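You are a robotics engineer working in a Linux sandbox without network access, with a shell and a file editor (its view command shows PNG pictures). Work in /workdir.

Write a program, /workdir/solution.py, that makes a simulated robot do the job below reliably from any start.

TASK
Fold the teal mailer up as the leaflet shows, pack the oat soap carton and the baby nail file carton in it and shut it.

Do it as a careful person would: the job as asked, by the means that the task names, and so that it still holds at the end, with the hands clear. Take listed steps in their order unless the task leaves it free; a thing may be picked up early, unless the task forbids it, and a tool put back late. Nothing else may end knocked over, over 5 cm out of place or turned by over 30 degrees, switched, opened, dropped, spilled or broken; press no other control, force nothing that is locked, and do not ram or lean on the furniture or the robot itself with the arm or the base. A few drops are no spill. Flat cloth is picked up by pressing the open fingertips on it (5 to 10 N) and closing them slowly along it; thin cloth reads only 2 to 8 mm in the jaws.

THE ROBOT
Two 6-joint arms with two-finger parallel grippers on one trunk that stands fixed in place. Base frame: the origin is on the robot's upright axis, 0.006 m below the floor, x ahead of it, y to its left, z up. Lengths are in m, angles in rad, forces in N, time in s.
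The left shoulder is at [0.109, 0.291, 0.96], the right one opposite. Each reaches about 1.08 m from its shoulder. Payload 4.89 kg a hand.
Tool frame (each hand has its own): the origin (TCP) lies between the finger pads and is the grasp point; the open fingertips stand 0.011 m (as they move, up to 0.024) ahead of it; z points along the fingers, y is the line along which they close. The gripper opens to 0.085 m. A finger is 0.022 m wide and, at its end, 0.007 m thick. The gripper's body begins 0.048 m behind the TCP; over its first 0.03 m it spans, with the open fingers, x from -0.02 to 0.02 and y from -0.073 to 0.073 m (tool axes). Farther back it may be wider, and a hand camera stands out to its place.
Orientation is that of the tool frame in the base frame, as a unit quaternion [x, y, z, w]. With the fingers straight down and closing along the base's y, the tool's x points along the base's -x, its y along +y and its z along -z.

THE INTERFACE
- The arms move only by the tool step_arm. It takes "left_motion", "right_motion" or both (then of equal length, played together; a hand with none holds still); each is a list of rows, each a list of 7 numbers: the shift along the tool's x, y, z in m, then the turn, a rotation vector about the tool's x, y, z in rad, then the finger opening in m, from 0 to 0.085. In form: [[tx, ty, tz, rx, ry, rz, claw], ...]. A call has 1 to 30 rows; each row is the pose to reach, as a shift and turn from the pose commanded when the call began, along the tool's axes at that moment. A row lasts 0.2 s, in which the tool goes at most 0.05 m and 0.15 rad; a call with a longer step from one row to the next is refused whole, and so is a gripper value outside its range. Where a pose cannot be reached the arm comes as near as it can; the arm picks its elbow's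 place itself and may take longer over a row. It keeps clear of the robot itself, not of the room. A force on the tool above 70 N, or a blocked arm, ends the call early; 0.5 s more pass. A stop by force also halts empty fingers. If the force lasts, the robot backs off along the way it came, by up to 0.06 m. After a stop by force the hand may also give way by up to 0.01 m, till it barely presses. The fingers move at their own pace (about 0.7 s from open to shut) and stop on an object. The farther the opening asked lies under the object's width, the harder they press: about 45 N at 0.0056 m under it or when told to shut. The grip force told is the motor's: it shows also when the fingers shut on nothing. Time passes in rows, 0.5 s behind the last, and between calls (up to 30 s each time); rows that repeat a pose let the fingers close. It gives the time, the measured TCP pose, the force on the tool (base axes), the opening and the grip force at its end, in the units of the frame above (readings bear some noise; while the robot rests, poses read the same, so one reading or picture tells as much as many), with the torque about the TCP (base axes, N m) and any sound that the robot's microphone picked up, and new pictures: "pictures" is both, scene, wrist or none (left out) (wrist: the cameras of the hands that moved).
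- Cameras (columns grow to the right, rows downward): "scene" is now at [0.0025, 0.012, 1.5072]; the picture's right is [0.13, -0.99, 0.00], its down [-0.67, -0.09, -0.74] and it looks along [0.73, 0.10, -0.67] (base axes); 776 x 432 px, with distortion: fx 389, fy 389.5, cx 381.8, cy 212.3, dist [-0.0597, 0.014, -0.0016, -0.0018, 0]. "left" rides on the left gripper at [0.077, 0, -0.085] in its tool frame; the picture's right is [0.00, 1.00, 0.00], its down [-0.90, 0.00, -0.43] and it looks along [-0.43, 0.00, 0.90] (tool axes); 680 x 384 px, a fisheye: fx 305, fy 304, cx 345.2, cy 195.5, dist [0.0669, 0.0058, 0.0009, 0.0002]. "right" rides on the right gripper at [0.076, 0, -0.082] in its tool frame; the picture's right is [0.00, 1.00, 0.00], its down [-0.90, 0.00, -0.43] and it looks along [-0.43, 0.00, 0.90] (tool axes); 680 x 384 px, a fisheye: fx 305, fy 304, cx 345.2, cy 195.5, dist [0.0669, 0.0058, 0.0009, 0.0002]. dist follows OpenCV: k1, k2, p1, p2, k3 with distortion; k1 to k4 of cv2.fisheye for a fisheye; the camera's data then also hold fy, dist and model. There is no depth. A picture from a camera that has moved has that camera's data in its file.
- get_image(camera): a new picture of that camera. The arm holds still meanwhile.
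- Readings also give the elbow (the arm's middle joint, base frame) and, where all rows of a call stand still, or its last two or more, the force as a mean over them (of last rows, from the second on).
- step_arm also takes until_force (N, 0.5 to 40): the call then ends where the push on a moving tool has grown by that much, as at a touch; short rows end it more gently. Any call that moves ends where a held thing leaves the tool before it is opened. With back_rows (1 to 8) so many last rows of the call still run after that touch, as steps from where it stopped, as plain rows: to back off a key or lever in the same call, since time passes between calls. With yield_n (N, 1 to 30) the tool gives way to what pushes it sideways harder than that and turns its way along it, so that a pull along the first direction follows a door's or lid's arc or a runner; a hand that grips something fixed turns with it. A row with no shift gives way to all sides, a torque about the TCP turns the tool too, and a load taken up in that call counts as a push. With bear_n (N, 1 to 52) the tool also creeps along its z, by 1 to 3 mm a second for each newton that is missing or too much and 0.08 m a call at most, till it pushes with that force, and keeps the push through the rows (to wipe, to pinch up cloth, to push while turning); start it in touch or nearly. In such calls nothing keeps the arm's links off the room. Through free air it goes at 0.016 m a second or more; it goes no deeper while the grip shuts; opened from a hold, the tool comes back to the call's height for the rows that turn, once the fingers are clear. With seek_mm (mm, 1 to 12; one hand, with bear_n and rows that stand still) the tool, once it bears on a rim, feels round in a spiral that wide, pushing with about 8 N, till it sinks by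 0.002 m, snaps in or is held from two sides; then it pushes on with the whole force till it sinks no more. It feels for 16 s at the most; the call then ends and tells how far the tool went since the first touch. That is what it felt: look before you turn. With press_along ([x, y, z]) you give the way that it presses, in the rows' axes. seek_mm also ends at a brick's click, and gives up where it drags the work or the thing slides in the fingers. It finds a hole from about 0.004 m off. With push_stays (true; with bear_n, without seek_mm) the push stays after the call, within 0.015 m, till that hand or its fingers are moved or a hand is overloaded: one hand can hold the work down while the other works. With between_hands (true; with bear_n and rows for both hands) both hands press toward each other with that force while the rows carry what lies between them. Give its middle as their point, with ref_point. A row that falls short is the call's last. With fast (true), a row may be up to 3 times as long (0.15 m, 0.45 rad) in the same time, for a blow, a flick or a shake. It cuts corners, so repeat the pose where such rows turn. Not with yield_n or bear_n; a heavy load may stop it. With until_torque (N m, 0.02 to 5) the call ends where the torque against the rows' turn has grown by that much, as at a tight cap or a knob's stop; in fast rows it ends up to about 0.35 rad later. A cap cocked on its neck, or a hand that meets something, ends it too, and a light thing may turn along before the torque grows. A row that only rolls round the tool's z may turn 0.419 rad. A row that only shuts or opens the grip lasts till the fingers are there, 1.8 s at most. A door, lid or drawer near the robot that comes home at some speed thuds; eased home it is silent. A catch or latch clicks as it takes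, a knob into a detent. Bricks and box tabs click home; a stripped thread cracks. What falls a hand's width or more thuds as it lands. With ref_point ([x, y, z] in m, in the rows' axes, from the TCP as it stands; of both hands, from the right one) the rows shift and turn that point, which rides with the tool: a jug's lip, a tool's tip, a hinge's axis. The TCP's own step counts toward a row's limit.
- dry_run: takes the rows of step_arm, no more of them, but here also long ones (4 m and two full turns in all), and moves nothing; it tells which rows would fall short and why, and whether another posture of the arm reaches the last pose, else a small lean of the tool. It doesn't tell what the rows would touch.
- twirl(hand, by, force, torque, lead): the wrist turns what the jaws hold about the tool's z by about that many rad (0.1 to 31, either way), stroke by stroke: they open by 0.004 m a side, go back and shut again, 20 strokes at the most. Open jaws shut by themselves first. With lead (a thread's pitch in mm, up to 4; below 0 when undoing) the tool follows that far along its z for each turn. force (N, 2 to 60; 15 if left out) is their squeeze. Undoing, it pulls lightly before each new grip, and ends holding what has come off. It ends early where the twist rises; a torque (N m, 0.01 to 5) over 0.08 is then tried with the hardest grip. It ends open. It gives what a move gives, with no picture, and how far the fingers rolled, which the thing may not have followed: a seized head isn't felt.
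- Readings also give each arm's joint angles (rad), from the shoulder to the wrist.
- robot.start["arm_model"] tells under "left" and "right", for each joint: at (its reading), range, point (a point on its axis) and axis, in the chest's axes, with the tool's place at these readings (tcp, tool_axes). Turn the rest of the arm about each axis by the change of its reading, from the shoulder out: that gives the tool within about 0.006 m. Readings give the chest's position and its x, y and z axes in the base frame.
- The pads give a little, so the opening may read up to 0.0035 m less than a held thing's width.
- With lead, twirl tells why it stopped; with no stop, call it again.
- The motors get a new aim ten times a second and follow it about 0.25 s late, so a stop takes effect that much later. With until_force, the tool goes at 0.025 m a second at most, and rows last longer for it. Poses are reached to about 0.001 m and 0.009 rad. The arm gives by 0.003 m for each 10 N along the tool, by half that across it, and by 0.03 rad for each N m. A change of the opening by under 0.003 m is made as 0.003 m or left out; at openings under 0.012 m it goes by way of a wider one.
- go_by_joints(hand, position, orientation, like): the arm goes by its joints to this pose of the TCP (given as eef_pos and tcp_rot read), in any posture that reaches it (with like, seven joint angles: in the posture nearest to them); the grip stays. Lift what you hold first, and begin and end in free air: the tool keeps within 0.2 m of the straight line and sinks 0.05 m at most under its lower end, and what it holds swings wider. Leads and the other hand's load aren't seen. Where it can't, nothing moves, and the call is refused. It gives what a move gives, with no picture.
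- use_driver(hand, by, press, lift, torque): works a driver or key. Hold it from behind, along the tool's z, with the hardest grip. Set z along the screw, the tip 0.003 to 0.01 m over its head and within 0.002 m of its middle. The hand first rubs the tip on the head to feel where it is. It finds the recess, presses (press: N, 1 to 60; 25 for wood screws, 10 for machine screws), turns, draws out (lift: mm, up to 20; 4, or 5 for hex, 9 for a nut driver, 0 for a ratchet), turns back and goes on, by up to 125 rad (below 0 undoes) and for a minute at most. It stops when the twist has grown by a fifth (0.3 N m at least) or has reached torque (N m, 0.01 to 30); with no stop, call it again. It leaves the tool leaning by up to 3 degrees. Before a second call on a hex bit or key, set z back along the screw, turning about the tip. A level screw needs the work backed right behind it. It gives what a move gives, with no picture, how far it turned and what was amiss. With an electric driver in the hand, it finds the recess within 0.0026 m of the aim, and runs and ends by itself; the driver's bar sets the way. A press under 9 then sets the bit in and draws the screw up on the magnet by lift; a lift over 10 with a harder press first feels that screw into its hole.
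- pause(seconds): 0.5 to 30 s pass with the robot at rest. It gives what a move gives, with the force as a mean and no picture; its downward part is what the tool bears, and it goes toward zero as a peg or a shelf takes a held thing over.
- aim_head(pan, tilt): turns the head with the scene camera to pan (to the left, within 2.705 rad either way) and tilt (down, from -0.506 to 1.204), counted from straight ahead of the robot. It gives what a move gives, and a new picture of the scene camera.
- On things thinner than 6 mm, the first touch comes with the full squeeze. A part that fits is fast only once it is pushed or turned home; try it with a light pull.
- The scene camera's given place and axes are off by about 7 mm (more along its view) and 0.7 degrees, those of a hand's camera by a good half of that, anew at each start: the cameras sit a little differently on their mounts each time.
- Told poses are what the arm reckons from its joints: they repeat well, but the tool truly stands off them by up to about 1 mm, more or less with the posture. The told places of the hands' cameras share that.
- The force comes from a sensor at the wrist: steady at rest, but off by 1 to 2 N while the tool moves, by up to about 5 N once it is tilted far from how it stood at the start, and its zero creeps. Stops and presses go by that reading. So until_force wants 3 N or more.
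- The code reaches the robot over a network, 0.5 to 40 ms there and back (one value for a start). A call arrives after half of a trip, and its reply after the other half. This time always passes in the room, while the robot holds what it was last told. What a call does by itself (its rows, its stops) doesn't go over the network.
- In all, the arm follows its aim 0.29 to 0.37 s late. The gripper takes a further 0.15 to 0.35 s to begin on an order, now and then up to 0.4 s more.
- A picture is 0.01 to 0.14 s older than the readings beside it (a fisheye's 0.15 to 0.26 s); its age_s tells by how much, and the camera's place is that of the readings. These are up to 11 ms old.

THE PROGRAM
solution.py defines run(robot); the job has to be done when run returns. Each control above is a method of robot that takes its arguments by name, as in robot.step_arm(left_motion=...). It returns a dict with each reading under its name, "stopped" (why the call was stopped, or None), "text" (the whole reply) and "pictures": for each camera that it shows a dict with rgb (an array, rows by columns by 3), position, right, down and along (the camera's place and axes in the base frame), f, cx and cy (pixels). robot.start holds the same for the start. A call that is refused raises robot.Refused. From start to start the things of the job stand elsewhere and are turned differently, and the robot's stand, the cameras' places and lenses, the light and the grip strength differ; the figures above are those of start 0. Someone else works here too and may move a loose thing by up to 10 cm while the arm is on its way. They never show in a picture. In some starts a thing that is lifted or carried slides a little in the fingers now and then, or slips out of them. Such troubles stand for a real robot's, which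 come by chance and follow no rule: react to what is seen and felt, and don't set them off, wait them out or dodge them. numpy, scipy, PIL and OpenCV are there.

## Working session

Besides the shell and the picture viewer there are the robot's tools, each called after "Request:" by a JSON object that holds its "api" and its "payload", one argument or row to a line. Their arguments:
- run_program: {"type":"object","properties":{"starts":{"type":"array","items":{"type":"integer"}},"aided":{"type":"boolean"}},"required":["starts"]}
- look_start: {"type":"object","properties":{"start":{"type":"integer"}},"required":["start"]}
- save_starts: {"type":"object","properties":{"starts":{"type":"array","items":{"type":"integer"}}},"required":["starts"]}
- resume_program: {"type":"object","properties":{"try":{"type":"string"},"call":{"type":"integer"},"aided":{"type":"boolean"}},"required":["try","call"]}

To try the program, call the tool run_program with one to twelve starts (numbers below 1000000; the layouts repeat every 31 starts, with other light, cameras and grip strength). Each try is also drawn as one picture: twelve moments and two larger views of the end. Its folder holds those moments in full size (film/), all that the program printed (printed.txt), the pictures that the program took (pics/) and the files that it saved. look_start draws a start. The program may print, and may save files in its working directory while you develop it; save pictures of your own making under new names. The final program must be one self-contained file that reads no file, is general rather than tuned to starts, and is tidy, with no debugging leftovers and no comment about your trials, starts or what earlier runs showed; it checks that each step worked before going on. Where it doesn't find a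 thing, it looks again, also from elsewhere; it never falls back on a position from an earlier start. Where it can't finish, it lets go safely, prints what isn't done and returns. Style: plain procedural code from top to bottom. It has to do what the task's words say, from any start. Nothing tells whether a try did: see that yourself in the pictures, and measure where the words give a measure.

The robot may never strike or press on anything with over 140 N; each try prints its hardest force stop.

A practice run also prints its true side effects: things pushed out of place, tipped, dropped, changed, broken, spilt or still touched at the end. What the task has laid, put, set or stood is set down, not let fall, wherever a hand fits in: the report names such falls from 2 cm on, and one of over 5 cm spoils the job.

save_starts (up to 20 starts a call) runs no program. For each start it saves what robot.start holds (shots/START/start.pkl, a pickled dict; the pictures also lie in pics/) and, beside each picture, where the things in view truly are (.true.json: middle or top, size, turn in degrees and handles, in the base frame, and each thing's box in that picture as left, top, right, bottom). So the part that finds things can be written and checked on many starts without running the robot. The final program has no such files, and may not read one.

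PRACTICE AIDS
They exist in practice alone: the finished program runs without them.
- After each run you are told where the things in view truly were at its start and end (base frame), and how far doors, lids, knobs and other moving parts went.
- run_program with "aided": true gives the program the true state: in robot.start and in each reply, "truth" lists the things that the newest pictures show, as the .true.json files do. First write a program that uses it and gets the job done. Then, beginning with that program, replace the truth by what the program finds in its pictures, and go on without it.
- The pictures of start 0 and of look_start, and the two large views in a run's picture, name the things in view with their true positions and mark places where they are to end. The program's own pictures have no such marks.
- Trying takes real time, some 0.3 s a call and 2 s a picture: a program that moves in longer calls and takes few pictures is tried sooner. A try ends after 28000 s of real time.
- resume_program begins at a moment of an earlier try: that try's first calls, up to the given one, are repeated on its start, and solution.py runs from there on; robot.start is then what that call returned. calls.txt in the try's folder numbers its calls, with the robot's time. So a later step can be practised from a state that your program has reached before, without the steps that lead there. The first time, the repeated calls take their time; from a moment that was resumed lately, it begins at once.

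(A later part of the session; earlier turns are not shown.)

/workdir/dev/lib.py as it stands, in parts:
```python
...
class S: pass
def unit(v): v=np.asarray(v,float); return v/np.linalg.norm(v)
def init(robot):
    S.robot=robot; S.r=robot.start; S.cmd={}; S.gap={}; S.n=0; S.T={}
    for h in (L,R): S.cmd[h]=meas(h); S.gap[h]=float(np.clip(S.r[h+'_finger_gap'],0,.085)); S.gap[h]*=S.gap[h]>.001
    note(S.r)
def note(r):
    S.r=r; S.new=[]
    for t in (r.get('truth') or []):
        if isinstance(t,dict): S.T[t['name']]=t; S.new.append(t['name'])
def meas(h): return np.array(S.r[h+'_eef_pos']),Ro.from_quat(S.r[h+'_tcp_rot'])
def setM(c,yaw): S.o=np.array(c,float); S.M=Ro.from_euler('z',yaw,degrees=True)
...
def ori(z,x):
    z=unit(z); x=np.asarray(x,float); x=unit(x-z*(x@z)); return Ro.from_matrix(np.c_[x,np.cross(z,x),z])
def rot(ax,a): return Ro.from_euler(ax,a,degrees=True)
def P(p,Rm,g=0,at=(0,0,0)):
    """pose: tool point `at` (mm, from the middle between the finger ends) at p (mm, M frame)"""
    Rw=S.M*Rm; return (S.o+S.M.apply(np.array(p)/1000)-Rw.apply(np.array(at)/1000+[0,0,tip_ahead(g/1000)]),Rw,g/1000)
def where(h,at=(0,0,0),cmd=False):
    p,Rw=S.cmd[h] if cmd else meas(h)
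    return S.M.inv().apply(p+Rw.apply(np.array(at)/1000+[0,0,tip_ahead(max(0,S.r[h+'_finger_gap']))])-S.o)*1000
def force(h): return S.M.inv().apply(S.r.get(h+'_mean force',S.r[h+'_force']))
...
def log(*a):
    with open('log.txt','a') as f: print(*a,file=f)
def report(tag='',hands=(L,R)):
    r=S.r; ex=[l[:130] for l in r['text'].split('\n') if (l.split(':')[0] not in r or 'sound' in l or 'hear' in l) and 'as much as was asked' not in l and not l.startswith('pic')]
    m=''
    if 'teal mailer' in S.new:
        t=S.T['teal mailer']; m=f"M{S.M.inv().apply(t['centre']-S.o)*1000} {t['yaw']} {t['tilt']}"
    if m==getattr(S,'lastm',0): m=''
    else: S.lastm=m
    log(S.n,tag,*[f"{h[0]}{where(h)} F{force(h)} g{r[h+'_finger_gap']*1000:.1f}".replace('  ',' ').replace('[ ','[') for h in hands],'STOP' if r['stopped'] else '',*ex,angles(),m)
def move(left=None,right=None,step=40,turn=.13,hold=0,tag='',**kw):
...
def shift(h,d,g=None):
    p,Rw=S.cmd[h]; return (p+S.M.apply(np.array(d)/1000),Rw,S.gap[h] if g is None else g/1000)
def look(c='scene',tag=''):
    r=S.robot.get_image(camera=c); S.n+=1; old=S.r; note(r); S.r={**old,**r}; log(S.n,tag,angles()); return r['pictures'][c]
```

View /workdir/a.png

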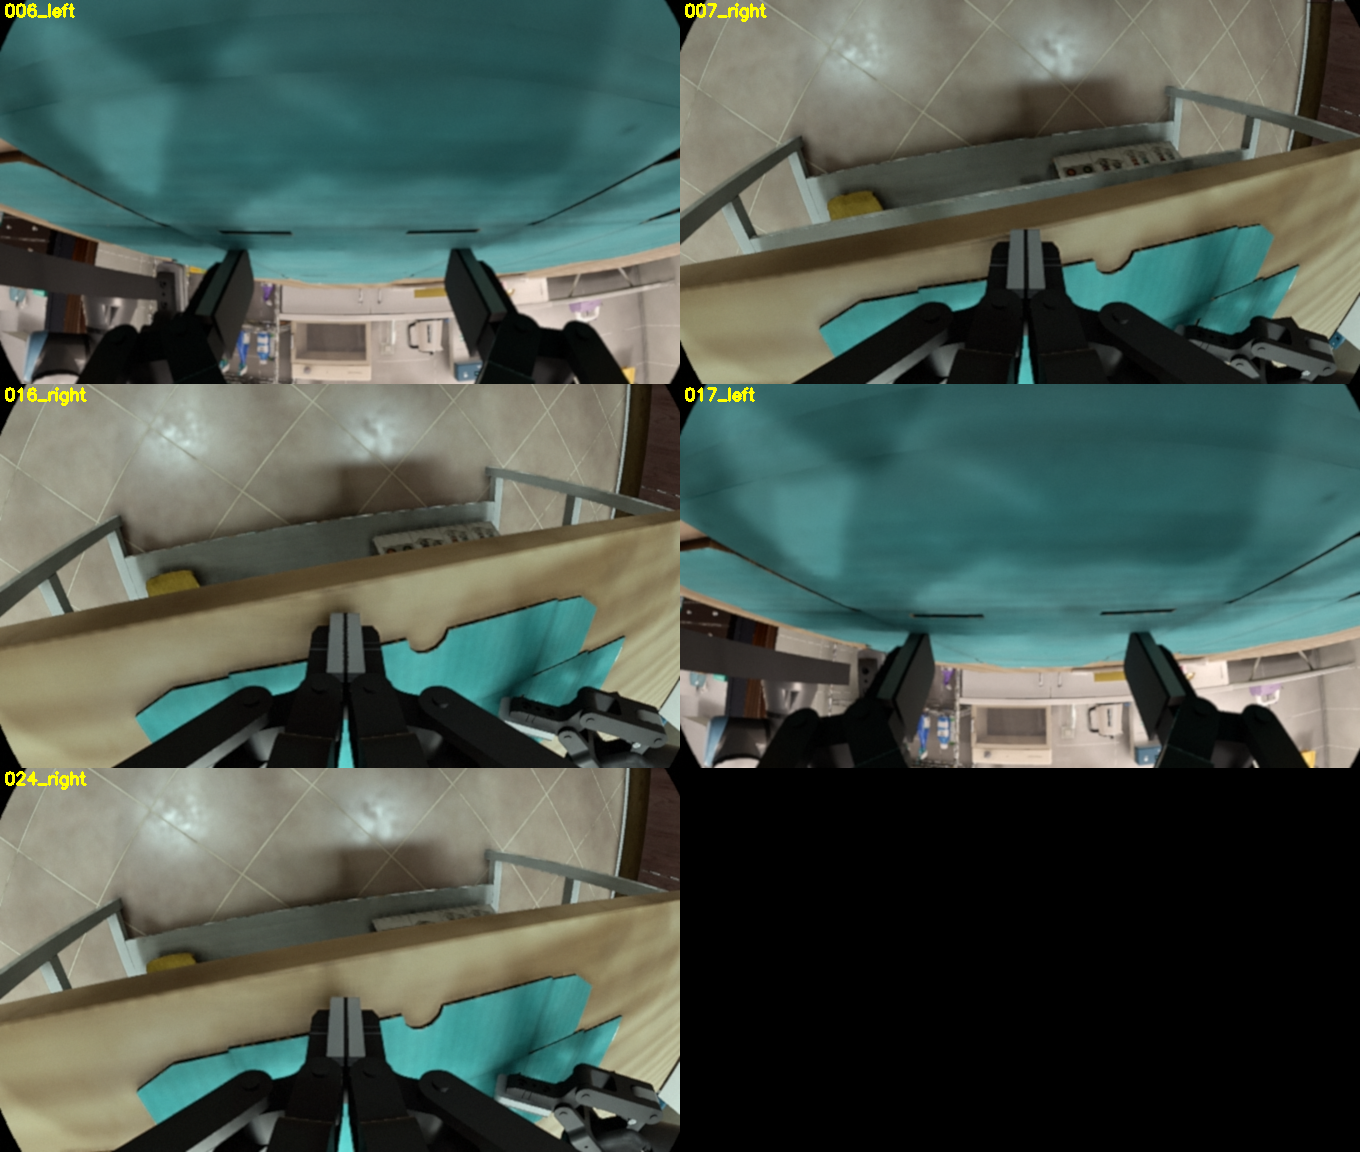

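```bash
cd /workdir && python3 - <<'E'
s=open('dev/lib.py').read()
s=s.replace("or 'sound' in l","or 'sound' in l or l.startswith('stopped')")
s+='''
def press(h,n,rows=8,d=(0,0,-1)):
    a=S.cmd[h][1].inv().apply(S.M.apply(unit(d)))
    note(S.robot.step_arm(**{h+'_motion':[[0,0,0,0,0,0,S.gap[h]]]*rows},bear_n=n,push_stays=True,press_along=[*map(float,a)])); S.n+=1
    S.cmd[h]=meas(h); report('press',[h])
'''
open('dev/lib.py','w').write(s)
E
cat > solution.py <<'E'
import sys; sys.path.insert(0,'/workdir/dev')
from lib import *
def run(robot):
    init(robot)
    setM([0.696,0.079,0.745],-92)
    D=ori([0,0,-1],[0,-1,0]); RR=rot('y',15)*D
    at=(-11,0,0)
    press(L,25)
    z=where(R,at)[2]
    move(None,P([45,-110,z+.5],RR,0,at),step=1.5,until_force=6); report('',[L])
    y=where(R,at)[1]; log('edge',y,z)
    rad=-56.5-y-2
    def arc(a,r=rad): a=np.radians(a); return P([45,-56.5-r*np.cos(a),z+.5+r*np.sin(a)],RR,0,at)
    move(None,arc(0),hold=3); report('',[L])
    for a in (5,10,20,30,45): move(None,[arc(a-3),arc(a)],step=3,hold=2,tag=f'arc{a}')
    move(None,shift(R,[0,-25,0]),step=10,hold=3,pictures='scene',tag='rel')
    robot.pause(seconds=10); S.n+=1; look()
    move(None,P([45,-125,5],RR,0,at))
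    move(None,P([45,-100,7],RR,0,at),step=4,hold=2)
    for y in (-85,-70,-58,-45,-35,-25):
        move(None,P([45,y,25 if y<-50 else 32],RR,0,at),step=4,hold=3,tag='push')
        move(None,P([45,-115,20],RR,0,at),step=15,hold=3,tag='rel')
    for i in range(3): robot.pause(seconds=20); S.n+=1; look()
    report()
E
```

```text
(no output)
```

Request:
{"api": "resume_program", "payload": {
  "try": "006_start17",
  "call": 4,
  "aided": true
}}

```text
start 17: the program ran to its end; ended at 144 s after 31 calls; force stops 0; side effects: gift box is still touched; picture: runs/008_start17/film.png
truly, at the start (base frame, m): teal mailer middle [0.696, 0.079, 0.747], turned -92.0 degrees; oat soap carton middle [0.836, -0.267, 0.759], turned 30.0 degrees; teal mailer inside top [0.7, 0.079, 0.748], turned -92.0 degrees; baby nail file carton middle [0.916, -0.221, 0.758], turned 30.0 degrees; teal mailer left inner wall middle [0.702, 0.273, 0.747], turned to -0.0 degrees (shut 90.0, open 0.0); teal mailer left wall top middle [0.701, 0.238, 0.747], turned to -0.0 degrees (shut 90.0, open 0.0); teal mailer left outer wall middle [0.7, 0.204, 0.747], turned to 0.0 degrees (shut 90.0, open 0.0); teal mailer left front ear middle [0.613, 0.196, 0.747], turned to -0.0 degrees (shut 90.0, open 0.0); teal mailer left back ear middle [0.786, 0.191, 0.747], turned to 0.0 degrees (shut 90.0, open 0.0); teal mailer front wall middle [0.608, 0.081, 0.747], turned to -0.0 degrees (shut 90.0, open 0.0); teal mailer right inner wall middle [0.69, -0.115, 0.747], turned to -0.0 degrees (shut 90.0, open 0.0); teal mailer right front ear middle [0.606, -0.034, 0.747], turned to -0.0 degrees (shut 90.0, open 0.0); teal mailer left lid wing middle [0.874, 0.178, 0.747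], turned to 0.0 degrees (shut 90.0, open 0.0); teal mailer back wall middle [0.784, 0.076, 0.747], turned to -0.0 degrees (shut 90.0, open 0.0); teal mailer right wall top middle [0.691, -0.081, 0.747], turned to -0.0 degrees (shut 90.0, open 0.0); teal mailer right outer wall middle [0.692, -0.046, 0.747], turned to 0.0 degrees (shut 90.0, open 0.0)
truly, at the end (base frame, m): teal mailer middle [0.706, 0.082, 0.747], turned -88.0 degrees; oat soap carton middle [0.836, -0.267, 0.759], turned 30.0 degrees; teal mailer inside top [0.71, 0.083, 0.748], turned -88.0 degrees; baby nail file carton middle [0.916, -0.221, 0.758], turned 30.0 degrees; teal mailer left outer wall middle [0.702, 0.207, 0.747], turned to 0.0 degrees (shut 90.0, open 0.0); teal mailer front wall middle [0.619, 0.079, 0.747], turned to 0.0 degrees (shut 90.0, open 0.0); teal mailer right front ear middle [0.623, -0.035, 0.747], turned to 0.0 degrees (shut 90.0, open 0.0); teal mailer left wall top middle [0.701, 0.242, 0.747], turned to -0.0 degrees (shut 90.0, open 0.0); teal mailer left front ear middle [0.616, 0.194, 0.747], turned to 0.0 degrees (shut 90.0, open 0.0); teal mailer left back ear middle [0.789, 0.2, 0.747], turned to 0.0 degrees (shut 90.0, open 0.0); teal mailer back wall middle [0.794, 0.085, 0.747], turned to 0.0 degrees (shut 90.0, open 0.0); teal mailer left inner wall middle [0.7, 0.276, 0.747], turned to -0.0 degrees (shut 90.0, open 0.0); teal mailer right outer wall middle [0.71, -0.043, 0.747], turned to 0.1 degrees (shut 90.0, open 0.0); teal mailer left lid wing middle [0.877, 0.193, 0.747], turned to 0.0 degrees (shut 90.0, open 0.0); teal mailer right wall top middle [0.711, -0.077, 0.747], turned to 0.0 degrees (shut 90.0, open 0.0); teal mailer lid middle [0.881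, 0.088, 0.747], turned to -0.0 degrees (shut 90.0, open 0.0)
truly, parts that move: teal mailer left inner wall turns from 90 (shut) to 0 (open) degrees: -0 at the start, -0 to -0 on the way, -0 at the end; teal mailer left wall top turns from 90 (shut) to 0 (open) degrees: -0 at the start, -0 to -0 on the way, -0 at the end; teal mailer left outer wall turns from 90 (shut) to 0 (open) degrees: 0 at the start, 0 to 0 on the way, 0 at the end; teal mailer left front ear turns from 90 (shut) to 0 (open) degrees: -0 at the start, -0 to -0 on the way, 0 at the end; teal mailer left back ear turns from 90 (shut) to 0 (open) degrees: 0 at the start, 0 to 0 on the way, 0 at the end; teal mailer front wall turns from 90 (shut) to 0 (open) degrees: -0 at the start, -0 to 3.9 on the way, 0 at the end; teal mailer right inner wall turns from 90 (shut) to 0 (open) degrees: -0 at the start, -0 to -0 on the way, 0 at the end; teal mailer right front ear turns from 90 (shut) to 0 (open) degrees: -0 at the start, -0 to -0 on the way, 0 at the end
```

```bash
cd /workdir && D=$(ls -d runs/*|tail -1); cat $D/log.txt
```

```text
1 press l[-55.9  1.4 10.8] F[0.2 -4.5 21.9] g81.5   M[0. 0. 2.] -92.0 0
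2  r[45.3 -129.3  2.7] F[-0.1 1.1 0.2] g0.0 STOP  M[-0.  1.  2.] -92.0 0
2  l[-56.  1.8 10.7] F[0.4 -4.3 26. ] g81.5 STOP  
edge -118.28776226882 2.282167096709475
3  r[45.1 -129.1  2.2] F[2.4 -2.5 1.5] g0.0   
3  l[-56.  1.9 10.7] F[0.1 -4.1 25.9] g81.5   
4 arc5 r[45. -128.8  6.5] F[0. -1.8 -1.4] g0.0  fw=4 
5 arc10 r[45.1 -127.2  13. ] F[0.3 0.4 0.2] g0.0   
6 arc20 r[44.7 -124.  22.7] F[0.5 1.8 0.2] g0.0   
7 arc30 r[44.4 -119.3  32.5] F[0.  1.5 -0.1] g0.0   
8 arc45 r[45.4 -110.3  44.4] F[0.4 1.4 -0.5] g0.0   
9 rel r[44.7 -135.1  44.8] F[0.3 2. 0.4] g0.0   
11  
12  r[44.7 -136.1  5.2] F[0.2 1.9 0.8] g0.0   
13  r[44.8 -111.3  6.1] F[1.5 -1.2 1.2] g0.0   M[-4.3  9.9  2. ] -88.0 0
14 push r[44.5 -96.3 24.5] F[0.4 1.4 0.1] g0.0   
15 rel r[44.9 -125.8  19.7] F[0.3 2.1 -0. ] g0.0   
16 push r[44.8 -81.8 24.7] F[0.3 0.8 0.4] g0.0   
17 rel r[45.1 -126.2  19.7] F[-0.  2.1 0.6] g0.0   
18 push r[44.9 -69.1 25.2] F[0.3 1.1 -0.2] g0.0   
19 rel r[45.1 -126.1  19.3] F[0.7 1.9 0.3] g0.0   
20 push r[45.1 -56.3 31.9] F[0.4 1.1 0.3] g0.0   
21 rel r[44.5 -126.1  19.9] F[0.5 1.7 -0.4] g0.0   M[-3.3  9.9  2. ] -88.0 0
22 push r[45. -46.3 32.1] F[-0.1 1.4 0.1] g0.0   
23 rel r[44.6 -126.1  19.5] F[0.3 1.7 0.3] g0.0   
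24 push r[44.7 -36.2 32.1] F[0.8 1.5 0. ] g0.0   
25 rel r[44.7 -126.2  19.7] F[-0.1 1.9 0.8] g0.0   
27  
29  
31  
31  l[-57.4  3.8 10.6] F[-2.4 0.5 23.6] g81.5 r[44.7 -126.2  19.7] F[-0.1 1.9 0.8] g0.0   
```

```bash
cd /workdir && cat >> dev/lib.py <<'E'
def along(h,d): return [*map(float,S.cmd[h][1].inv().apply(S.M.apply(unit(d))))]
def trueM():
    t=S.T['teal mailer']; setM([*t['centre'][:2],S.o[2]],t['yaw'])
E
cat > solution.py <<'E'
import sys; sys.path.insert(0,'/workdir/dev')
from lib import *
def run(robot):
    init(robot)
    setM([0.696,0.079,0.745],-92)
    D=ori([0,0,-1],[0,-1,0]); RR=rot('y',15)*D; RL=rot('y',-45)*ori([0,0,-1],[-1,0,0])
    at=(-11,0,0)
    move(P([10,70,30],RL,70),P([30,-128,30],RR,0,at),hold=1,pictures='scene')
    move(P([10,70,-10],RL,70),step=3,until_force=4)
    press(L,35)
    move(None,P([30,-128,-10],RR,0,at),step=3,until_force=4)
    z=where(R,at)[2]
    move(None,P([30,-110,z+.3],RR,0,at),step=1.5,until_force=4); report('',[L])
    move(None,[shift(R,[0,0,0])]*5+[shift(R,[0,62-np.sqrt(62**2-k*k),k]) for k in range(2,32,2)],bear_n=9,press_along=along(R,[0,1,0]),pictures='wrist'); report('',[L])
    move(None,shift(R,[0,-25,0]),step=10,hold=3,pictures='scene',tag='rel')
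    robot.pause(seconds=10); S.n+=1; look()
    move(None,P([30,-125,4],RR,0,at))
    move(None,P([30,-100,5],RR,0,at),step=4,hold=2)
    if S.T['teal mailer front wall']['now']<10: return
    for y in (-85,-70,-58,-45,-35,-25):
        move(None,P([30,y,25 if y<-50 else 32],RR,0,at),step=4,hold=3,tag='push')
        move(None,P([30,-115,20],RR,0,at),step=15,hold=3,tag='rel')
    for i in range(3): robot.pause(seconds=20); S.n+=1; look()
    report()
E
```

```text
(no output)
```

Request:
{"api": "run_program", "payload": {
  "starts": [17],
  "aided": true
}}

```text
start 17: the program ran to its end; ended at 34 s after 11 calls; force stops 0; side effects: gift box is still touched; gift box front is still touched; gift box back is still touched; picture: runs/009_start17/film.png
truly, at the start (base frame, m): teal mailer middle [0.696, 0.079, 0.747], turned -92.0 degrees; oat soap carton middle [0.836, -0.267, 0.759], turned 30.0 degrees; teal mailer inside top [0.7, 0.079, 0.748], turned -92.0 degrees; baby nail file carton middle [0.916, -0.221, 0.758], turned 30.0 degrees; teal mailer left inner wall middle [0.702, 0.273, 0.747], turned to -0.0 degrees (shut 90.0, open 0.0); teal mailer left wall top middle [0.701, 0.238, 0.747], turned to -0.0 degrees (shut 90.0, open 0.0); teal mailer left outer wall middle [0.7, 0.204, 0.747], turned to 0.0 degrees (shut 90.0, open 0.0); teal mailer left front ear middle [0.613, 0.196, 0.747], turned to -0.0 degrees (shut 90.0, open 0.0); teal mailer left back ear middle [0.786, 0.191, 0.747], turned to 0.0 degrees (shut 90.0, open 0.0); teal mailer front wall middle [0.608, 0.081, 0.747], turned to -0.0 degrees (shut 90.0, open 0.0); teal mailer right inner wall middle [0.69, -0.115, 0.747], turned to -0.0 degrees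 (shut 90.0, open 0.0); teal mailer right front ear middle [0.606, -0.034, 0.747], turned to -0.0 degrees (shut 90.0, open 0.0); teal mailer left lid wing middle [0.874, 0.178, 0.747], turned to 0.0 degrees (shut 90.0, open 0.0); teal mailer back wall middle [0.784, 0.076, 0.747], turned to -0.0 degrees (shut 90.0, open 0.0); teal mailer right wall top middle [0.691, -0.081, 0.747], turned to -0.0 degrees (shut 90.0, open 0.0); teal mailer right outer wall middle [0.692, -0.046, 0.747], turned to 0.0 degrees (shut 90.0, open 0.0)
truly, at the end (base frame, m): teal mailer middle [0.705, 0.08, 0.747], turned -91.0 degrees; oat soap carton middle [0.836, -0.267, 0.759], turned 30.0 degrees; teal mailer inside top [0.709, 0.08, 0.748], turned -91.0 degrees; baby nail file carton middle [0.916, -0.221, 0.758], turned 30.0 degrees; teal mailer back wall middle [0.793, 0.078, 0.747], turned to -0.0 degrees (shut 90.0, open 0.0); teal mailer front wall middle [0.618, 0.081, 0.747], turned to -0.0 degrees (shut 90.0, open 0.0); teal mailer right front ear middle [0.616, -0.034, 0.747], turned to 0.0 degrees (shut 90.0, open 0.0); teal mailer lid middle [0.88, 0.076, 0.747], turned to 0.1 degrees (shut 90.0, open 0.0); teal mailer left back ear middle [0.794, 0.193, 0.747], turned to 0.1 degrees (shut 90.0, open 0.0); teal mailer right back ear middle [0.789, -0.037, 0.747], turned to 0.1 degrees (shut 90.0, open 0.0); teal mailer left outer wall middle [0.708, 0.205, 0.747], turned to 0.0 degrees (shut 90.0, open 0.0); teal mailer right outer wall middle [0.703, -0.045, 0.747], turned to 0.0 degrees (shut 90.0, open 0.0); teal mailer left lid wing middle [0.882, 0.181, 0.747], turned to 0.1 degrees (shut 90.0, open 0.0); teal mailer right lid wing middle [0.878, -0.029, 0.747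], turned to 0.1 degrees (shut 90.0, open 0.0); teal mailer left front ear middle [0.621, 0.196, 0.747], turned to 0.0 degrees (shut 90.0, open 0.0); teal mailer left wall top middle [0.709, 0.239, 0.747], turned to 0.0 degrees (shut 90.0, open 0.0)
truly, parts that move: teal mailer left inner wall turns from 90 (shut) to 0 (open) degrees: -0 at the start, -0 to -0 on the way, -0 at the end; teal mailer left wall top turns from 90 (shut) to 0 (open) degrees: -0 at the start, -0 to -0 on the way, 0 at the end; teal mailer left outer wall turns from 90 (shut) to 0 (open) degrees: 0 at the start, 0 to 0 on the way, 0 at the end; teal mailer left front ear turns from 90 (shut) to 0 (open) degrees: -0 at the start, -0 to -0 on the way, 0 at the end; teal mailer left back ear turns from 90 (shut) to 0 (open) degrees: 0 at the start, 0 to 0.1 on the way, 0.1 at the end; teal mailer front wall turns from 90 (shut) to 0 (open) degrees: -0 at the start, -0 to 0.1 on the way, -0 at the end; teal mailer right inner wall turns from 90 (shut) to 0 (open) degrees: -0 at the start, -0 to -0 on the way, -0 at the end; teal mailer right front ear turns from 90 (shut) to 0 (open) degrees: -0 at the start, -0 to -0 on the way, 0 at the end
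```

```bash
cd /workdir && D=$(ls -d runs/*|tail -1); cat $D/log.txt
```

```text
1  l[9.5 70.6 30. ] F[-0.6 -0.1 -0.9] g70.6 r[29.9 -139.6  29.9] F[0.6 1.3 0.2] g0.0   M[0. 0. 2.] -92.0 0
2  l[9.2 70.6 11.5] F[-0.5 -0.4 0.3] g70.6 STOP  
3 press l[9.2 71.2 10.9] F[-0.1 -3. 28.2] g71.8   
4  r[30.1 -140.   2.3] F[0.1 0.5 2.6] g0.0 STOP  
5  r[29.9 -135.5  2.3] F[0.1 1.5 1.1] g0.0 STOP  
5  l[9.2 71.3 10.9] F[0.1 -3.5 35.2] g71.8 STOP  
6  r[30. -112.1  32.2] F[0.5 0.9 0.6] g0.0   
6  l[9.2 71.3 10.9] F[0.1 -3. 35.3] g71.8   
7 rel r[30.2 -136.5  32.3] F[0.4 1.4 0.1] g0.0   
9  
10  r[29.5 -135.5  3.7] F[0.3 1.3 0.5] g0.0   
11  r[29.9 -120.3  3.3] F[2.5 -24.8  3.1] g0.0   M[-1.3  9.   2. ] -91.0 0
```

```bash
cd /workdir && python3 - <<'E'
s=open('solution.py').read()
s=s.replace("""    move(None,P([30,-110,z+.3],RR,0,at),step=1.5,until_force=4); report('',[L])
""","""    move(None,P([30,-110,z+.8],RR,0,at),step=1.5,until_force=9); report('',[L])
    press(R,10,d=[0,1,0])
""")
open('solution.py','w').write(s)
E
```

```text
(no output)
```

Request:
{"api": "run_program", "payload": {
  "starts": [17],
  "aided": true
}}

```text
start 17: the program ran to its end; ended at 37 s after 12 calls; force stops 0; side effects: gift box is still touched; gift box front is still touched; gift box back is still touched; picture: runs/010_start17/film.png
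truly, at the start (base frame, m): teal mailer middle [0.696, 0.079, 0.747], turned -92.0 degrees; oat soap carton middle [0.836, -0.267, 0.759], turned 30.0 degrees; teal mailer inside top [0.7, 0.079, 0.748], turned -92.0 degrees; baby nail file carton middle [0.916, -0.221, 0.758], turned 30.0 degrees; teal mailer left inner wall middle [0.702, 0.273, 0.747], turned to -0.0 degrees (shut 90.0, open 0.0); teal mailer left wall top middle [0.701, 0.238, 0.747], turned to -0.0 degrees (shut 90.0, open 0.0); teal mailer left outer wall middle [0.7, 0.204, 0.747], turned to 0.0 degrees (shut 90.0, open 0.0); teal mailer left front ear middle [0.613, 0.196, 0.747], turned to -0.0 degrees (shut 90.0, open 0.0); teal mailer left back ear middle [0.786, 0.191, 0.747], turned to 0.0 degrees (shut 90.0, open 0.0); teal mailer front wall middle [0.608, 0.081, 0.747], turned to -0.0 degrees (shut 90.0, open 0.0); teal mailer right inner wall middle [0.69, -0.115, 0.747], turned to -0.0 degrees (shut 90.0, open 0.0); teal mailer right front ear middle [0.606, -0.034, 0.747], turned to -0.0 degrees (shut 90.0, open 0.0); teal mailer left lid wing middle [0.874, 0.178, 0.747], turned to 0.0 degrees (shut 90.0, open 0.0); teal mailer back wall middle [0.784, 0.076, 0.747], turned to -0.0 degrees (shut 90.0, open 0.0); teal mailer right wall top middle [0.691, -0.081, 0.747], turned to -0.0 degrees (shut 90.0, open 0.0); teal mailer right outer wall middle [0.692, -0.046, 0.747], turned to 0.0 degrees (shut 90.0, open 0.0)
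truly, at the end (base frame, m): teal mailer middle [0.705, 0.079, 0.747], turned -91.0 degrees; oat soap carton middle [0.836, -0.267, 0.759], turned 30.0 degrees; teal mailer inside top [0.709, 0.079, 0.748], turned -91.0 degrees; baby nail file carton middle [0.916, -0.221, 0.758], turned 30.0 degrees; teal mailer back wall middle [0.794, 0.078, 0.747], turned to -0.0 degrees (shut 90.0, open 0.0); teal mailer front wall middle [0.618, 0.081, 0.747], turned to -0.0 degrees (shut 90.0, open 0.0); teal mailer right front ear middle [0.617, -0.034, 0.747], turned to 0.0 degrees (shut 90.0, open 0.0); teal mailer lid middle [0.88, 0.076, 0.747], turned to 0.0 degrees (shut 90.0, open 0.0); teal mailer left back ear middle [0.794, 0.193, 0.747], turned to 0.3 degrees (shut 90.0, open 0.0); teal mailer right back ear middle [0.79, -0.037, 0.747], turned to 0.2 degrees (shut 90.0, open 0.0); teal mailer left outer wall middle [0.708, 0.204, 0.747], turned to 0.0 degrees (shut 90.0, open 0.0); teal mailer right outer wall middle [0.703, -0.046, 0.747], turned to 0.0 degrees (shut 90.0, open 0.0); teal mailer left lid wing middle [0.882, 0.181, 0.747], turned to 0.2 degrees (shut 90.0, open 0.0); teal mailer right lid wing middle [0.878, -0.029, 0.747], turned to 0.1 degrees (shut 90.0, open 0.0); teal mailer left front ear middle [0.621, 0.196, 0.747], turned to 0.0 degrees (shut 90.0, open 0.0); teal mailer left wall top middle [0.708, 0.239, 0.747], turned to 0.0 degrees (shut 90.0, open 0.0)
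truly, parts that move: teal mailer left inner wall turns from 90 (shut) to 0 (open) degrees: -0 at the start, -0 to -0 on the way, -0 at the end; teal mailer left wall top turns from 90 (shut) to 0 (open) degrees: -0 at the start, -0 to -0 on the way, 0 at the end; teal mailer left outer wall turns from 90 (shut) to 0 (open) degrees: 0 at the start, 0 to 0 on the way, 0 at the end; teal mailer left front ear turns from 90 (shut) to 0 (open) degrees: -0 at the start, -0 to -0 on the way, 0 at the end; teal mailer left back ear turns from 90 (shut) to 0 (open) degrees: 0 at the start, 0 to 0.3 on the way, 0.3 at the end; teal mailer front wall turns from 90 (shut) to 0 (open) degrees: -0 at the start, -0 to 0.1 on the way, -0 at the end; teal mailer right inner wall turns from 90 (shut) to 0 (open) degrees: -0 at the start, -0 to -0 on the way, -0 at the end; teal mailer right front ear turns from 90 (shut) to 0 (open) degrees: -0 at the start, -0 to -0 on the way, 0 at the end
```

```bash
cd /workdir && D=$(ls -d runs/*|tail -1); cat $D/log.txt
```

```text
1  l[9.5 70.6 30. ] F[-0.6 -0.1 -0.9] g70.6 r[29.9 -139.6  29.9] F[0.6 1.3 0.2] g0.0   M[0. 0. 2.] -92.0 0
2  l[9.2 70.6 11.5] F[-0.5 -0.4 0.3] g70.6 STOP  
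3 press l[9.2 71.2 10.9] F[-0.1 -3. 28.2] g71.8   
4  r[30.1 -140.   2.3] F[0.1 0.5 2.6] g0.0 STOP  
5  r[30.3 -129.8  2.8] F[-0.2 -1.  1.1] g0.0 STOP  
5  l[9.2 71.3 10.9] F[-0.1 -3.2 35.2] g71.8 STOP  
6 press r[30.2 -129.7  2.7] F[2.9 -8.7 3. ] g0.0   
7  r[30.3 -109.8  32.7] F[0.3 0.9 0. ] g0.0   
7  l[9.2 71.4 10.9] F[0.1 -3.1 35.4] g71.8   
8 rel r[30.2 -134.4  32.3] F[0.3 1.5 0.7] g0.0   
10  
11  r[29.2 -135.4  4.1] F[-0.1 1.5 0.5] g0.0   
12  r[30.1 -120.   3.4] F[2.2 -24.  2.9] g0.0   M[-0.3  9.   2. ] -91.0 0
```

```bash
cd /workdir && cat > solution.py <<'E'
import sys; sys.path.insert(0,'/workdir/dev')
from lib import *
import lib
def run(robot):
    init(robot)
    setM([0.696,0.079,0.745],-92)
    D=ori([0,0,-1],[0,-1,0]); RL=rot('y',-45)*ori([0,0,-1],[-1,0,0])
    at=(-11,0,0); RR=rot('y',3)*D
    move(P([0,90,30],RL,70),P([30,-128,30],RR,0,at),hold=1,pictures='scene')
    move(P([0,90,-10],RL,70),step=3,until_force=4)
    press(L,40)
    rep=lib.report; fw=lambda:S.T['teal mailer front wall']['now']
    for dy in (2,4,7):
        lib.report=rep
        move(None,P([30,-126,10],RR,0,at)); trueM()
        move(None,P([30,-126,-10],RR,0,at),step=3,until_force=4)
        z=where(R,at)[2]
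        move(None,P([30,-119+dy,z+.5],RR,0,at),step=1.5,hold=2)
        lib.report=lambda *a:0
        for k in (1,2,4,6,9,12,16,20,25,30,36,42):
            move(None,P([30,-119+dy+62-np.sqrt(62**2-k*k),z+.5+k],RR,0,at),step=3)
            log(k,where(R,at),force(R),fw())
            if k>4 and fw()<1: break
        move(None,shift(R,[0,-30,0]),step=10,hold=3); log('rel',fw())
        if fw()>10: break
    else: return
    lib.report=rep
    robot.pause(seconds=10); S.n+=1; look()
    move(None,P([30,-125,4],RR,0,at))
    move(None,P([30,-100,5],RR,0,at),step=4,hold=2)
    for y in (-85,-70,-58,-45,-35,-25):
        move(None,P([30,y,25 if y<-50 else 32],RR,0,at),step=4,hold=3,tag='push')
        move(None,P([30,-115,20],RR,0,at),step=15,hold=3,tag='rel')
    for i in range(3): robot.pause(seconds=20); S.n+=1; look()
    report()
E
```

```text
(no output)
```

Request:
{"api": "run_program", "payload": {
  "starts": [17],
  "aided": true
}}

```text
start 17: the program ran to its end; ended at 143 s after 41 calls; force stops 0; side effects: gift box is still touched; gift box back is still touched; gift box lid is still touched; picture: runs/011_start17/film.png
truly, at the start (base frame, m): teal mailer middle [0.696, 0.079, 0.747], turned -92.0 degrees; oat soap carton middle [0.836, -0.267, 0.759], turned 30.0 degrees; teal mailer inside top [0.7, 0.079, 0.748], turned -92.0 degrees; baby nail file carton middle [0.916, -0.221, 0.758], turned 30.0 degrees; teal mailer left inner wall middle [0.702, 0.273, 0.747], turned to -0.0 degrees (shut 90.0, open 0.0); teal mailer left wall top middle [0.701, 0.238, 0.747], turned to -0.0 degrees (shut 90.0, open 0.0); teal mailer left outer wall middle [0.7, 0.204, 0.747], turned to 0.0 degrees (shut 90.0, open 0.0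); teal mailer left front ear middle [0.613, 0.196, 0.747], turned to -0.0 degrees (shut 90.0, open 0.0); teal mailer left back ear middle [0.786, 0.191, 0.747], turned to 0.0 degrees (shut 90.0, open 0.0); teal mailer front wall middle [0.608, 0.081, 0.747], turned to -0.0 degrees (shut 90.0, open 0.0); teal mailer right inner wall middle [0.69, -0.115, 0.747], turned to -0.0 degrees (shut 90.0, open 0.0); teal mailer right front ear middle [0.606, -0.034, 0.747], turned to -0.0 degrees (shut 90.0, open 0.0); teal mailer left lid wing middle [0.874, 0.178, 0.747], turned to 0.0 degrees (shut 90.0, open 0.0); teal mailer back wall middle [0.784, 0.076, 0.747], turned to -0.0 degrees (shut 90.0, open 0.0); teal mailer right wall top middle [0.691, -0.081, 0.747], turned to -0.0 degrees (shut 90.0, open 0.0); teal mailer right outer wall middle [0.692, -0.046, 0.747], turned to 0.0 degrees (shut 90.0, open 0.0)
truly, at the end (base frame, m): teal mailer middle [0.711, 0.082, 0.747], turned -91.0 degrees; oat soap carton middle [0.836, -0.267, 0.759], turned 30.0 degrees; teal mailer inside top [0.715, 0.082, 0.748], turned -91.0 degrees; baby nail file carton middle [0.916, -0.221, 0.758], turned 30.0 degrees; teal mailer back wall middle [0.799, 0.08, 0.747], turned to -0.0 degrees (shut 90.0, open 0.0); teal mailer front wall middle [0.639, 0.083, 0.774], turned to 60.9 degrees (shut 90.0, open 0.0); teal mailer lid middle [0.886, 0.079, 0.747], turned to 0.1 degrees (shut 90.0, open 0.0); teal mailer left back ear middle [0.8, 0.195, 0.747], turned to 0.2 degrees (shut 90.0, open 0.0); teal mailer right front ear middle [0.638, -0.032, 0.773], turned to -0.0 degrees (shut 90.0, open 0.0); teal mailer right back ear middle [0.796, -0.035, 0.747], turned to 0.3 degrees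 (shut 90.0, open 0.0); teal mailer left lid wing middle [0.888, 0.184, 0.747], turned to 0.4 degrees (shut 90.0, open 0.0); teal mailer left outer wall middle [0.713, 0.207, 0.747], turned to 0.5 degrees (shut 90.0, open 0.0); teal mailer right lid wing middle [0.884, -0.027, 0.747], turned to 0.2 degrees (shut 90.0, open 0.0); teal mailer right outer wall middle [0.709, -0.043, 0.747], turned to 0.5 degrees (shut 90.0, open 0.0); teal mailer left front ear middle [0.642, 0.198, 0.773], turned to -0.0 degrees (shut 90.0, open 0.0); teal mailer left wall top middle [0.714, 0.241, 0.747], turned to -0.0 degrees (shut 90.0, open 0.0)
truly, parts that move: teal mailer left inner wall turns from 90 (shut) to 0 (open) degrees: -0 at the start, -0 to -0 on the way, -0 at the end; teal mailer left wall top turns from 90 (shut) to 0 (open) degrees: -0 at the start, -0 to -0 on the way, -0 at the end; teal mailer left outer wall turns from 90 (shut) to 0 (open) degrees: 0 at the start, 0 to 1 on the way, 0.5 at the end; teal mailer left front ear turns from 90 (shut) to 0 (open) degrees: -0 at the start, -0 to -0 on the way, -0 at the end; teal mailer left back ear turns from 90 (shut) to 0 (open) degrees: 0 at the start, 0 to 0.2 on the way, 0.2 at the end; teal mailer front wall turns from 90 (shut) to 0 (open) degrees: -0 at the start, -0 to 119.9 on the way, 60.9 at the end; teal mailer right inner wall turns from 90 (shut) to 0 (open) degrees: -0 at the start, -0 to -0 on the way, -0 at the end; teal mailer right front ear turns from 90 (shut) to 0 (open) degrees: -0 at the start, -0 to -0 on the way, -0 at the end
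```

```bash
cd /workdir && D=$(ls -d runs/*|tail -1); cat $D/log.txt
```

```text
1  l[-0.3 90.6 29.8] F[-0.5 0.1 -1. ] g70.6 r[29.8 -139.1  29.9] F[0.1 0.4 0.2] g0.0   M[0. 0. 2.] -92.0 0
2  l[-0.3 90.6 11.5] F[-0.6 -0.1 0.3] g70.6 STOP  
3 press l[-0.3 91.4 10.9] F[1.8 -4.1 31.2] g72.2   
4  r[31.1 -136.9  9.1] F[-0.1 0.8 1. ] g0.0   
5  r[30.7 -137.2  1.8] F[-0.5 -0.2 2.3] g0.0 STOP  
6  r[30.3 -129.7  2. ] F[1.6 -5.1 0.9] g0.0   
1 [  30.4 -118.7    2. ] [ 2.9 -7.   0.1] -0.0
2 [  30.3 -118.8    3.1] [ 3.3 -6.3 -0.1] 1.0
4 [  30.2 -118.5    4.3] [ 3.  -5.7 -0.6] 2.1
6 [  30.1 -118.8    6.7] [ 2.2 -5.8 -0.9] 2.5
9 [  30.  -118.5    9.2] [ 2.1 -4.9 -0.6] 2.9
12 [  29.9 -118.2   12.5] [ 2.1 -7.9 -0.5] 3.7
16 [  29.9 -117.8   16.5] [ 2.9 -8.4 -0.7] 4.6
20 [  30.  -117.1   20.3] [  3.1 -10.1  -0.7] 5.9
25 [  30.  -116.4   25.2] [  2.4 -12.2   0.2] 7.7
30 [  29.9 -114.9   30.6] [  2.  -16.    1.5] 11.3
36 [  29.8 -109.1   37.8] [  2.2 -10.3   1.5] 31.0
42 [  29.9 -103.2   43.7] [-0.8 -8.4  1.8] 41.5
rel 15.5
21  fw=16
22  r[30.3 -135.6  3.3] F[0.3 0.4 0. ] g0.0  fw=16 M[-0.  1.  2.] -92.0 0
23  r[29.4 -120.   5.5] F[4.1 -27.5  7.3] g0.0  fw=17 M[-1.2  7.   2. ] -91.0 0
24 push r[29. -98.9 28.3] F[0.4 -14.8 11.4] g0.0  fw=51 M[-1.3  8.   2. ] -91.0 0
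25 rel r[30.1 -125.9  20. ] F[-0.  0.2 0.5] g0.0  fw=23 
26 push r[29.4 -81.8 26.1] F[-0.4 -5.6 4.9] g0.0  fw=62 M[-2.6 15.9  2. ] -91.0 0
27 rel r[29.9 -125.6  19.9] F[0.4 0.4 -0.1] g0.0  fw=29 
28 push r[29.4 -69.7 25.7] F[-0.7 -4.  3. ] g0.0  fw=74 
29 rel r[29.4 -125.5  20. ] F[-0.1 0.1 0.1] g0.0  fw=36 M[-2.5 14.9  2. ] -91.0 0
30 push r[29.6 -56.3 32.2] F[-1.8 -2.9 0.8] g0.0  fw=87 
31 rel r[29.7 -125.3  19.6] F[0.2 0.8 0.5] g0.0  fw=43 
32 push r[29.3 -47.7 31.3] F[-0.3 -6.1 1.1] g0.0  fw=99 
33 rel r[29.4 -125.7  19.4] F[-0.2 0.2 0.1] g0.0  fw=50 
34 push r[29.6 -38.  31.2] F[-0.1 -6.6 0.8] g0.0  bw=3 fw=120 M[-2.5 14.9  5. ] -91.0 3
35 rel r[29.8 -125.4  19.7] F[0.6 0.5 0.2] g0.0  fw=61 M[-3.5 14.9  2. ] -91.0 0
37  fw=61
39  fw=61
41  fw=61
41  l[-3.2 97.4 9.5] F[0.1 8.3 41.7] g72.9 r[29.8 -125.4  19.7] F[0.6 0.5 0.2] g0.0  fw=61 
```

```bash
cd /workdir
cat > solution.py <<'E'
import sys; sys.path.insert(0,'/workdir/dev')
from lib import *
import lib
def run(robot):
    init(robot)
    setM([0.696,0.079,0.745],-92); trueM()
    D=ori([0,0,-1],[0,-1,0]); RL=rot('y',-45)*ori([0,0,-1],[-1,0,0])
    move(shift(L,[0,0,20]))
    move(P([-105,0,20],RL,70))
    move(P([-105,0,-10],RL,70),step=3,until_force=4)
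    press(L,30)
    at=(-11,0,0); RR=rot('y',3)*D
    def on(a,r): a=np.radians(a); return P([30,-56.5-r*np.cos(a)-1.5*np.sin(a),3+r*np.sin(a)-1.5*np.cos(a)],RR,0,at)
    move(None,P([30,-115,50],RR,0,at),pictures='scene')
    for top in (120,130,140,150,160,170,177):
        move(None,[on(a,50) for a in np.linspace(60,top,20)],step=8,hold=3,tag=f'push{top}',until_force=15)
        st=S.r['stopped']
        move(None,[on(a,52) for a in np.linspace(top-10,50,10)],step=15,hold=3,tag='rel')
        if st: break
    look(); report()
E
```

```text
(no output)
```

Request:
{"api": "resume_program", "payload": {
  "try": "011_start17",
  "call": 35,
  "aided": true
}}

```text
start 17: the program ran to its end; ended at 150 s after 20 calls; force stops 0; side effects: gift box is still touched; gift box back is still touched; picture: runs/012_start17/film.png
truly, at the start (base frame, m): teal mailer middle [0.696, 0.079, 0.747], turned -92.0 degrees; oat soap carton middle [0.836, -0.267, 0.759], turned 30.0 degrees; teal mailer inside top [0.7, 0.079, 0.748], turned -92.0 degrees; baby nail file carton middle [0.916, -0.221, 0.758], turned 30.0 degrees; teal mailer left inner wall middle [0.702, 0.273, 0.747], turned to -0.0 degrees (shut 90.0, open 0.0); teal mailer left wall top middle [0.701, 0.238, 0.747], turned to -0.0 degrees (shut 90.0, open 0.0); teal mailer left outer wall middle [0.7, 0.204, 0.747], turned to 0.0 degrees (shut 90.0, open 0.0); teal mailer left front ear middle [0.613, 0.196, 0.747], turned to -0.0 degrees (shut 90.0, open 0.0); teal mailer left back ear middle [0.786, 0.191, 0.747], turned to 0.0 degrees (shut 90.0, open 0.0); teal mailer front wall middle [0.608, 0.081, 0.747], turned to -0.0 degrees (shut 90.0, open 0.0); teal mailer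 right inner wall middle [0.69, -0.115, 0.747], turned to -0.0 degrees (shut 90.0, open 0.0); teal mailer right front ear middle [0.606, -0.034, 0.747], turned to -0.0 degrees (shut 90.0, open 0.0); teal mailer left lid wing middle [0.874, 0.178, 0.747], turned to 0.0 degrees (shut 90.0, open 0.0); teal mailer back wall middle [0.784, 0.076, 0.747], turned to -0.0 degrees (shut 90.0, open 0.0); teal mailer right wall top middle [0.691, -0.081, 0.747], turned to -0.0 degrees (shut 90.0, open 0.0); teal mailer right outer wall middle [0.692, -0.046, 0.747], turned to 0.0 degrees (shut 90.0, open 0.0)
truly, at the end (base frame, m): teal mailer middle [0.652, 0.158, 0.747], turned -82.0 degrees; oat soap carton middle [0.836, -0.267, 0.759], turned 30.0 degrees; teal mailer inside top [0.656, 0.159, 0.748], turned -82.0 degrees; baby nail file carton middle [0.916, -0.221, 0.758], turned 30.0 degrees; teal mailer right front ear middle [0.602, 0.035, 0.775], turned to 1.2 degrees (shut 90.0, open 0.0); teal mailer back wall middle [0.739, 0.171, 0.747], turned to -0.0 degrees (shut 90.0, open 0.0); teal mailer right outer wall middle [0.67, 0.035, 0.747], turned to -0.0 degrees (shut 90.0, open 0.0); teal mailer left back ear middle [0.721, 0.285, 0.747], turned to 0.3 degrees (shut 90.0, open 0.0); teal mailer front wall middle [0.584, 0.148, 0.776], turned to 67.5 degrees (shut 90.0, open 0.0); teal mailer right wall top middle [0.675, 0.0, 0.747], turned to 0.6 degrees (shut 90.0, open 0.0); teal mailer lid middle [0.825, 0.184, 0.747], turned to 0.0 degrees (shut 90.0, open 0.0); teal mailer left outer wall middle [0.634, 0.282, 0.747], turned to 0.2 degrees (shut 90.0, open 0.0); teal mailer right inner wall middle [0.68, -0.034, 0.747], turned to -0.0 degrees (shut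 90.0, open 0.0); teal mailer left lid wing middle [0.81, 0.288, 0.747], turned to 0.4 degrees (shut 90.0, open 0.0); teal mailer right back ear middle [0.754, 0.057, 0.747], turned to 0.5 degrees (shut 90.0, open 0.0); teal mailer left wall top middle [0.629, 0.316, 0.747], turned to -0.0 degrees (shut 90.0, open 0.0)
truly, parts that move: teal mailer left inner wall turns from 90 (shut) to 0 (open) degrees: -0 at the start, -0 to -0 on the way, -0 at the end; teal mailer left wall top turns from 90 (shut) to 0 (open) degrees: -0 at the start, -0 to -0 on the way, -0 at the end; teal mailer left outer wall turns from 90 (shut) to 0 (open) degrees: 0 at the start, 0 to 1 on the way, 0.2 at the end; teal mailer left front ear turns from 90 (shut) to 0 (open) degrees: -0 at the start, -0 to -0 on the way, -0 at the end; teal mailer left back ear turns from 90 (shut) to 0 (open) degrees: 0 at the start, 0 to 0.3 on the way, 0.3 at the end; teal mailer front wall turns from 90 (shut) to 0 (open) degrees: -0 at the start, -0 to 119.9 on the way, 67.5 at the end; teal mailer right inner wall turns from 90 (shut) to 0 (open) degrees: -0 at the start, -0 to -0 on the way, -0 at the end; teal mailer right front ear turns from 90 (shut) to 0 (open) degrees: -0 at the start, -0 to 1.2 on the way, 1.2 at the end
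```

```bash
cd /workdir && D=$(ls -d runs/*|tail -1); cat $D/log.txt
```

```text
1  l[2.8 76.9 11.2] F[-3.5 -0.1 6.3] g73.7  fw=61 M[1. 1. 2.] -91.0 0
2  l[-101.7  -2.4  11.1] F[4.9 4.9 18.3] g69.4  fw=64 M[-74.9 -61.3   2. ] -82.0 0
3  l[-102.  -2.4  11.3] F[-0.5 -0.1 1.5] g68.3 STOP fw=64 
4 press l[-101.9  -1.5  10.9] F[1.4 -5.5 25.7] g71.0  fw=64 
5  r[30.4 -126.2  50.4] F[0.6 -0.5 0.5] g0.0  fw=78 
6 push120 r[30.4 -43.9 48.3] F[-0.1 0.3 0.8] g0.0  fw=68 rfe=1 M[-75.  -60.3   2. ] -82.0 0
7 rel r[29.9 -102.  42.7] F[-0.6 1.3 0.3] g0.0  fw=68 rfe=1 
8 push130 r[30.4 -36.4 43.8] F[-0.5 0.2 0.5] g0.0  fw=68 rfe=1 
9 rel r[30.3 -102.2  42.5] F[-0.  0.5 0.6] g0.0  fw=68 rfe=1 
10 push140 r[30. -30.6 37.1] F[-0.3 0.1 0.6] g0.0  fw=68 rfe=1 
11 rel r[29.8 -102.2  43.1] F[0.2 0.7 0.5] g0.0  fw=68 rfe=1 
12 push150 r[29.9 -25.1 30.1] F[-0.6 1.3 0.7] g0.0  fw=68 rfe=1 
13 rel r[30.3 -102.1  42.4] F[-0.5 0.6 0.5] g0.0  fw=68 rfe=1 
14 push160 r[30.5 -21.2 22.5] F[-0.5 0.4 0.6] g0.0  fw=68 rfe=1 
15 rel r[29.8 -102.3  42.8] F[-0.  0.9 0.7] g0.0  fw=68 rfe=1 
16 push170 r[30. -18.3 14.3] F[-0.2 0.4 0.6] g0.0  fw=68 rfe=1 
17 rel r[30.4 -102.1  42.5] F[-0.4 0.2 1. ] g0.0  fw=68 rfe=1 
18 push177 r[30.1 -17.4  8. ] F[-0.1 0.6 0.8] g0.0  fw=68 rfe=1 
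19 rel r[30.5 -102.2  42.5] F[-0.4 0.8 0.7] g0.0  fw=68 rfe=1 
20  fw=68 rfe=1
20  l[-102.3  -1.  10.9] F[1.7 -3.2 30.1] g71.0 r[30.5 -102.2  42.5] F[-0.4 0.8 0.7] g0.0  fw=68 rfe=1 
```

```bash
cd /workdir && cat >> dev/lib.py <<'E'
def release(h,d=(0,0,35)):
    move(**{h:shift(h,d)},step=20,hold=2,tag='release'); S.cmd[h]=meas(h)
E
sed -i 's/move(shift(L,\[0,0,20\]))/release(L)/; s/P(\[-105,0,20\]/P([-105,0,26]/' solution.py
```

```text
(no output)
```

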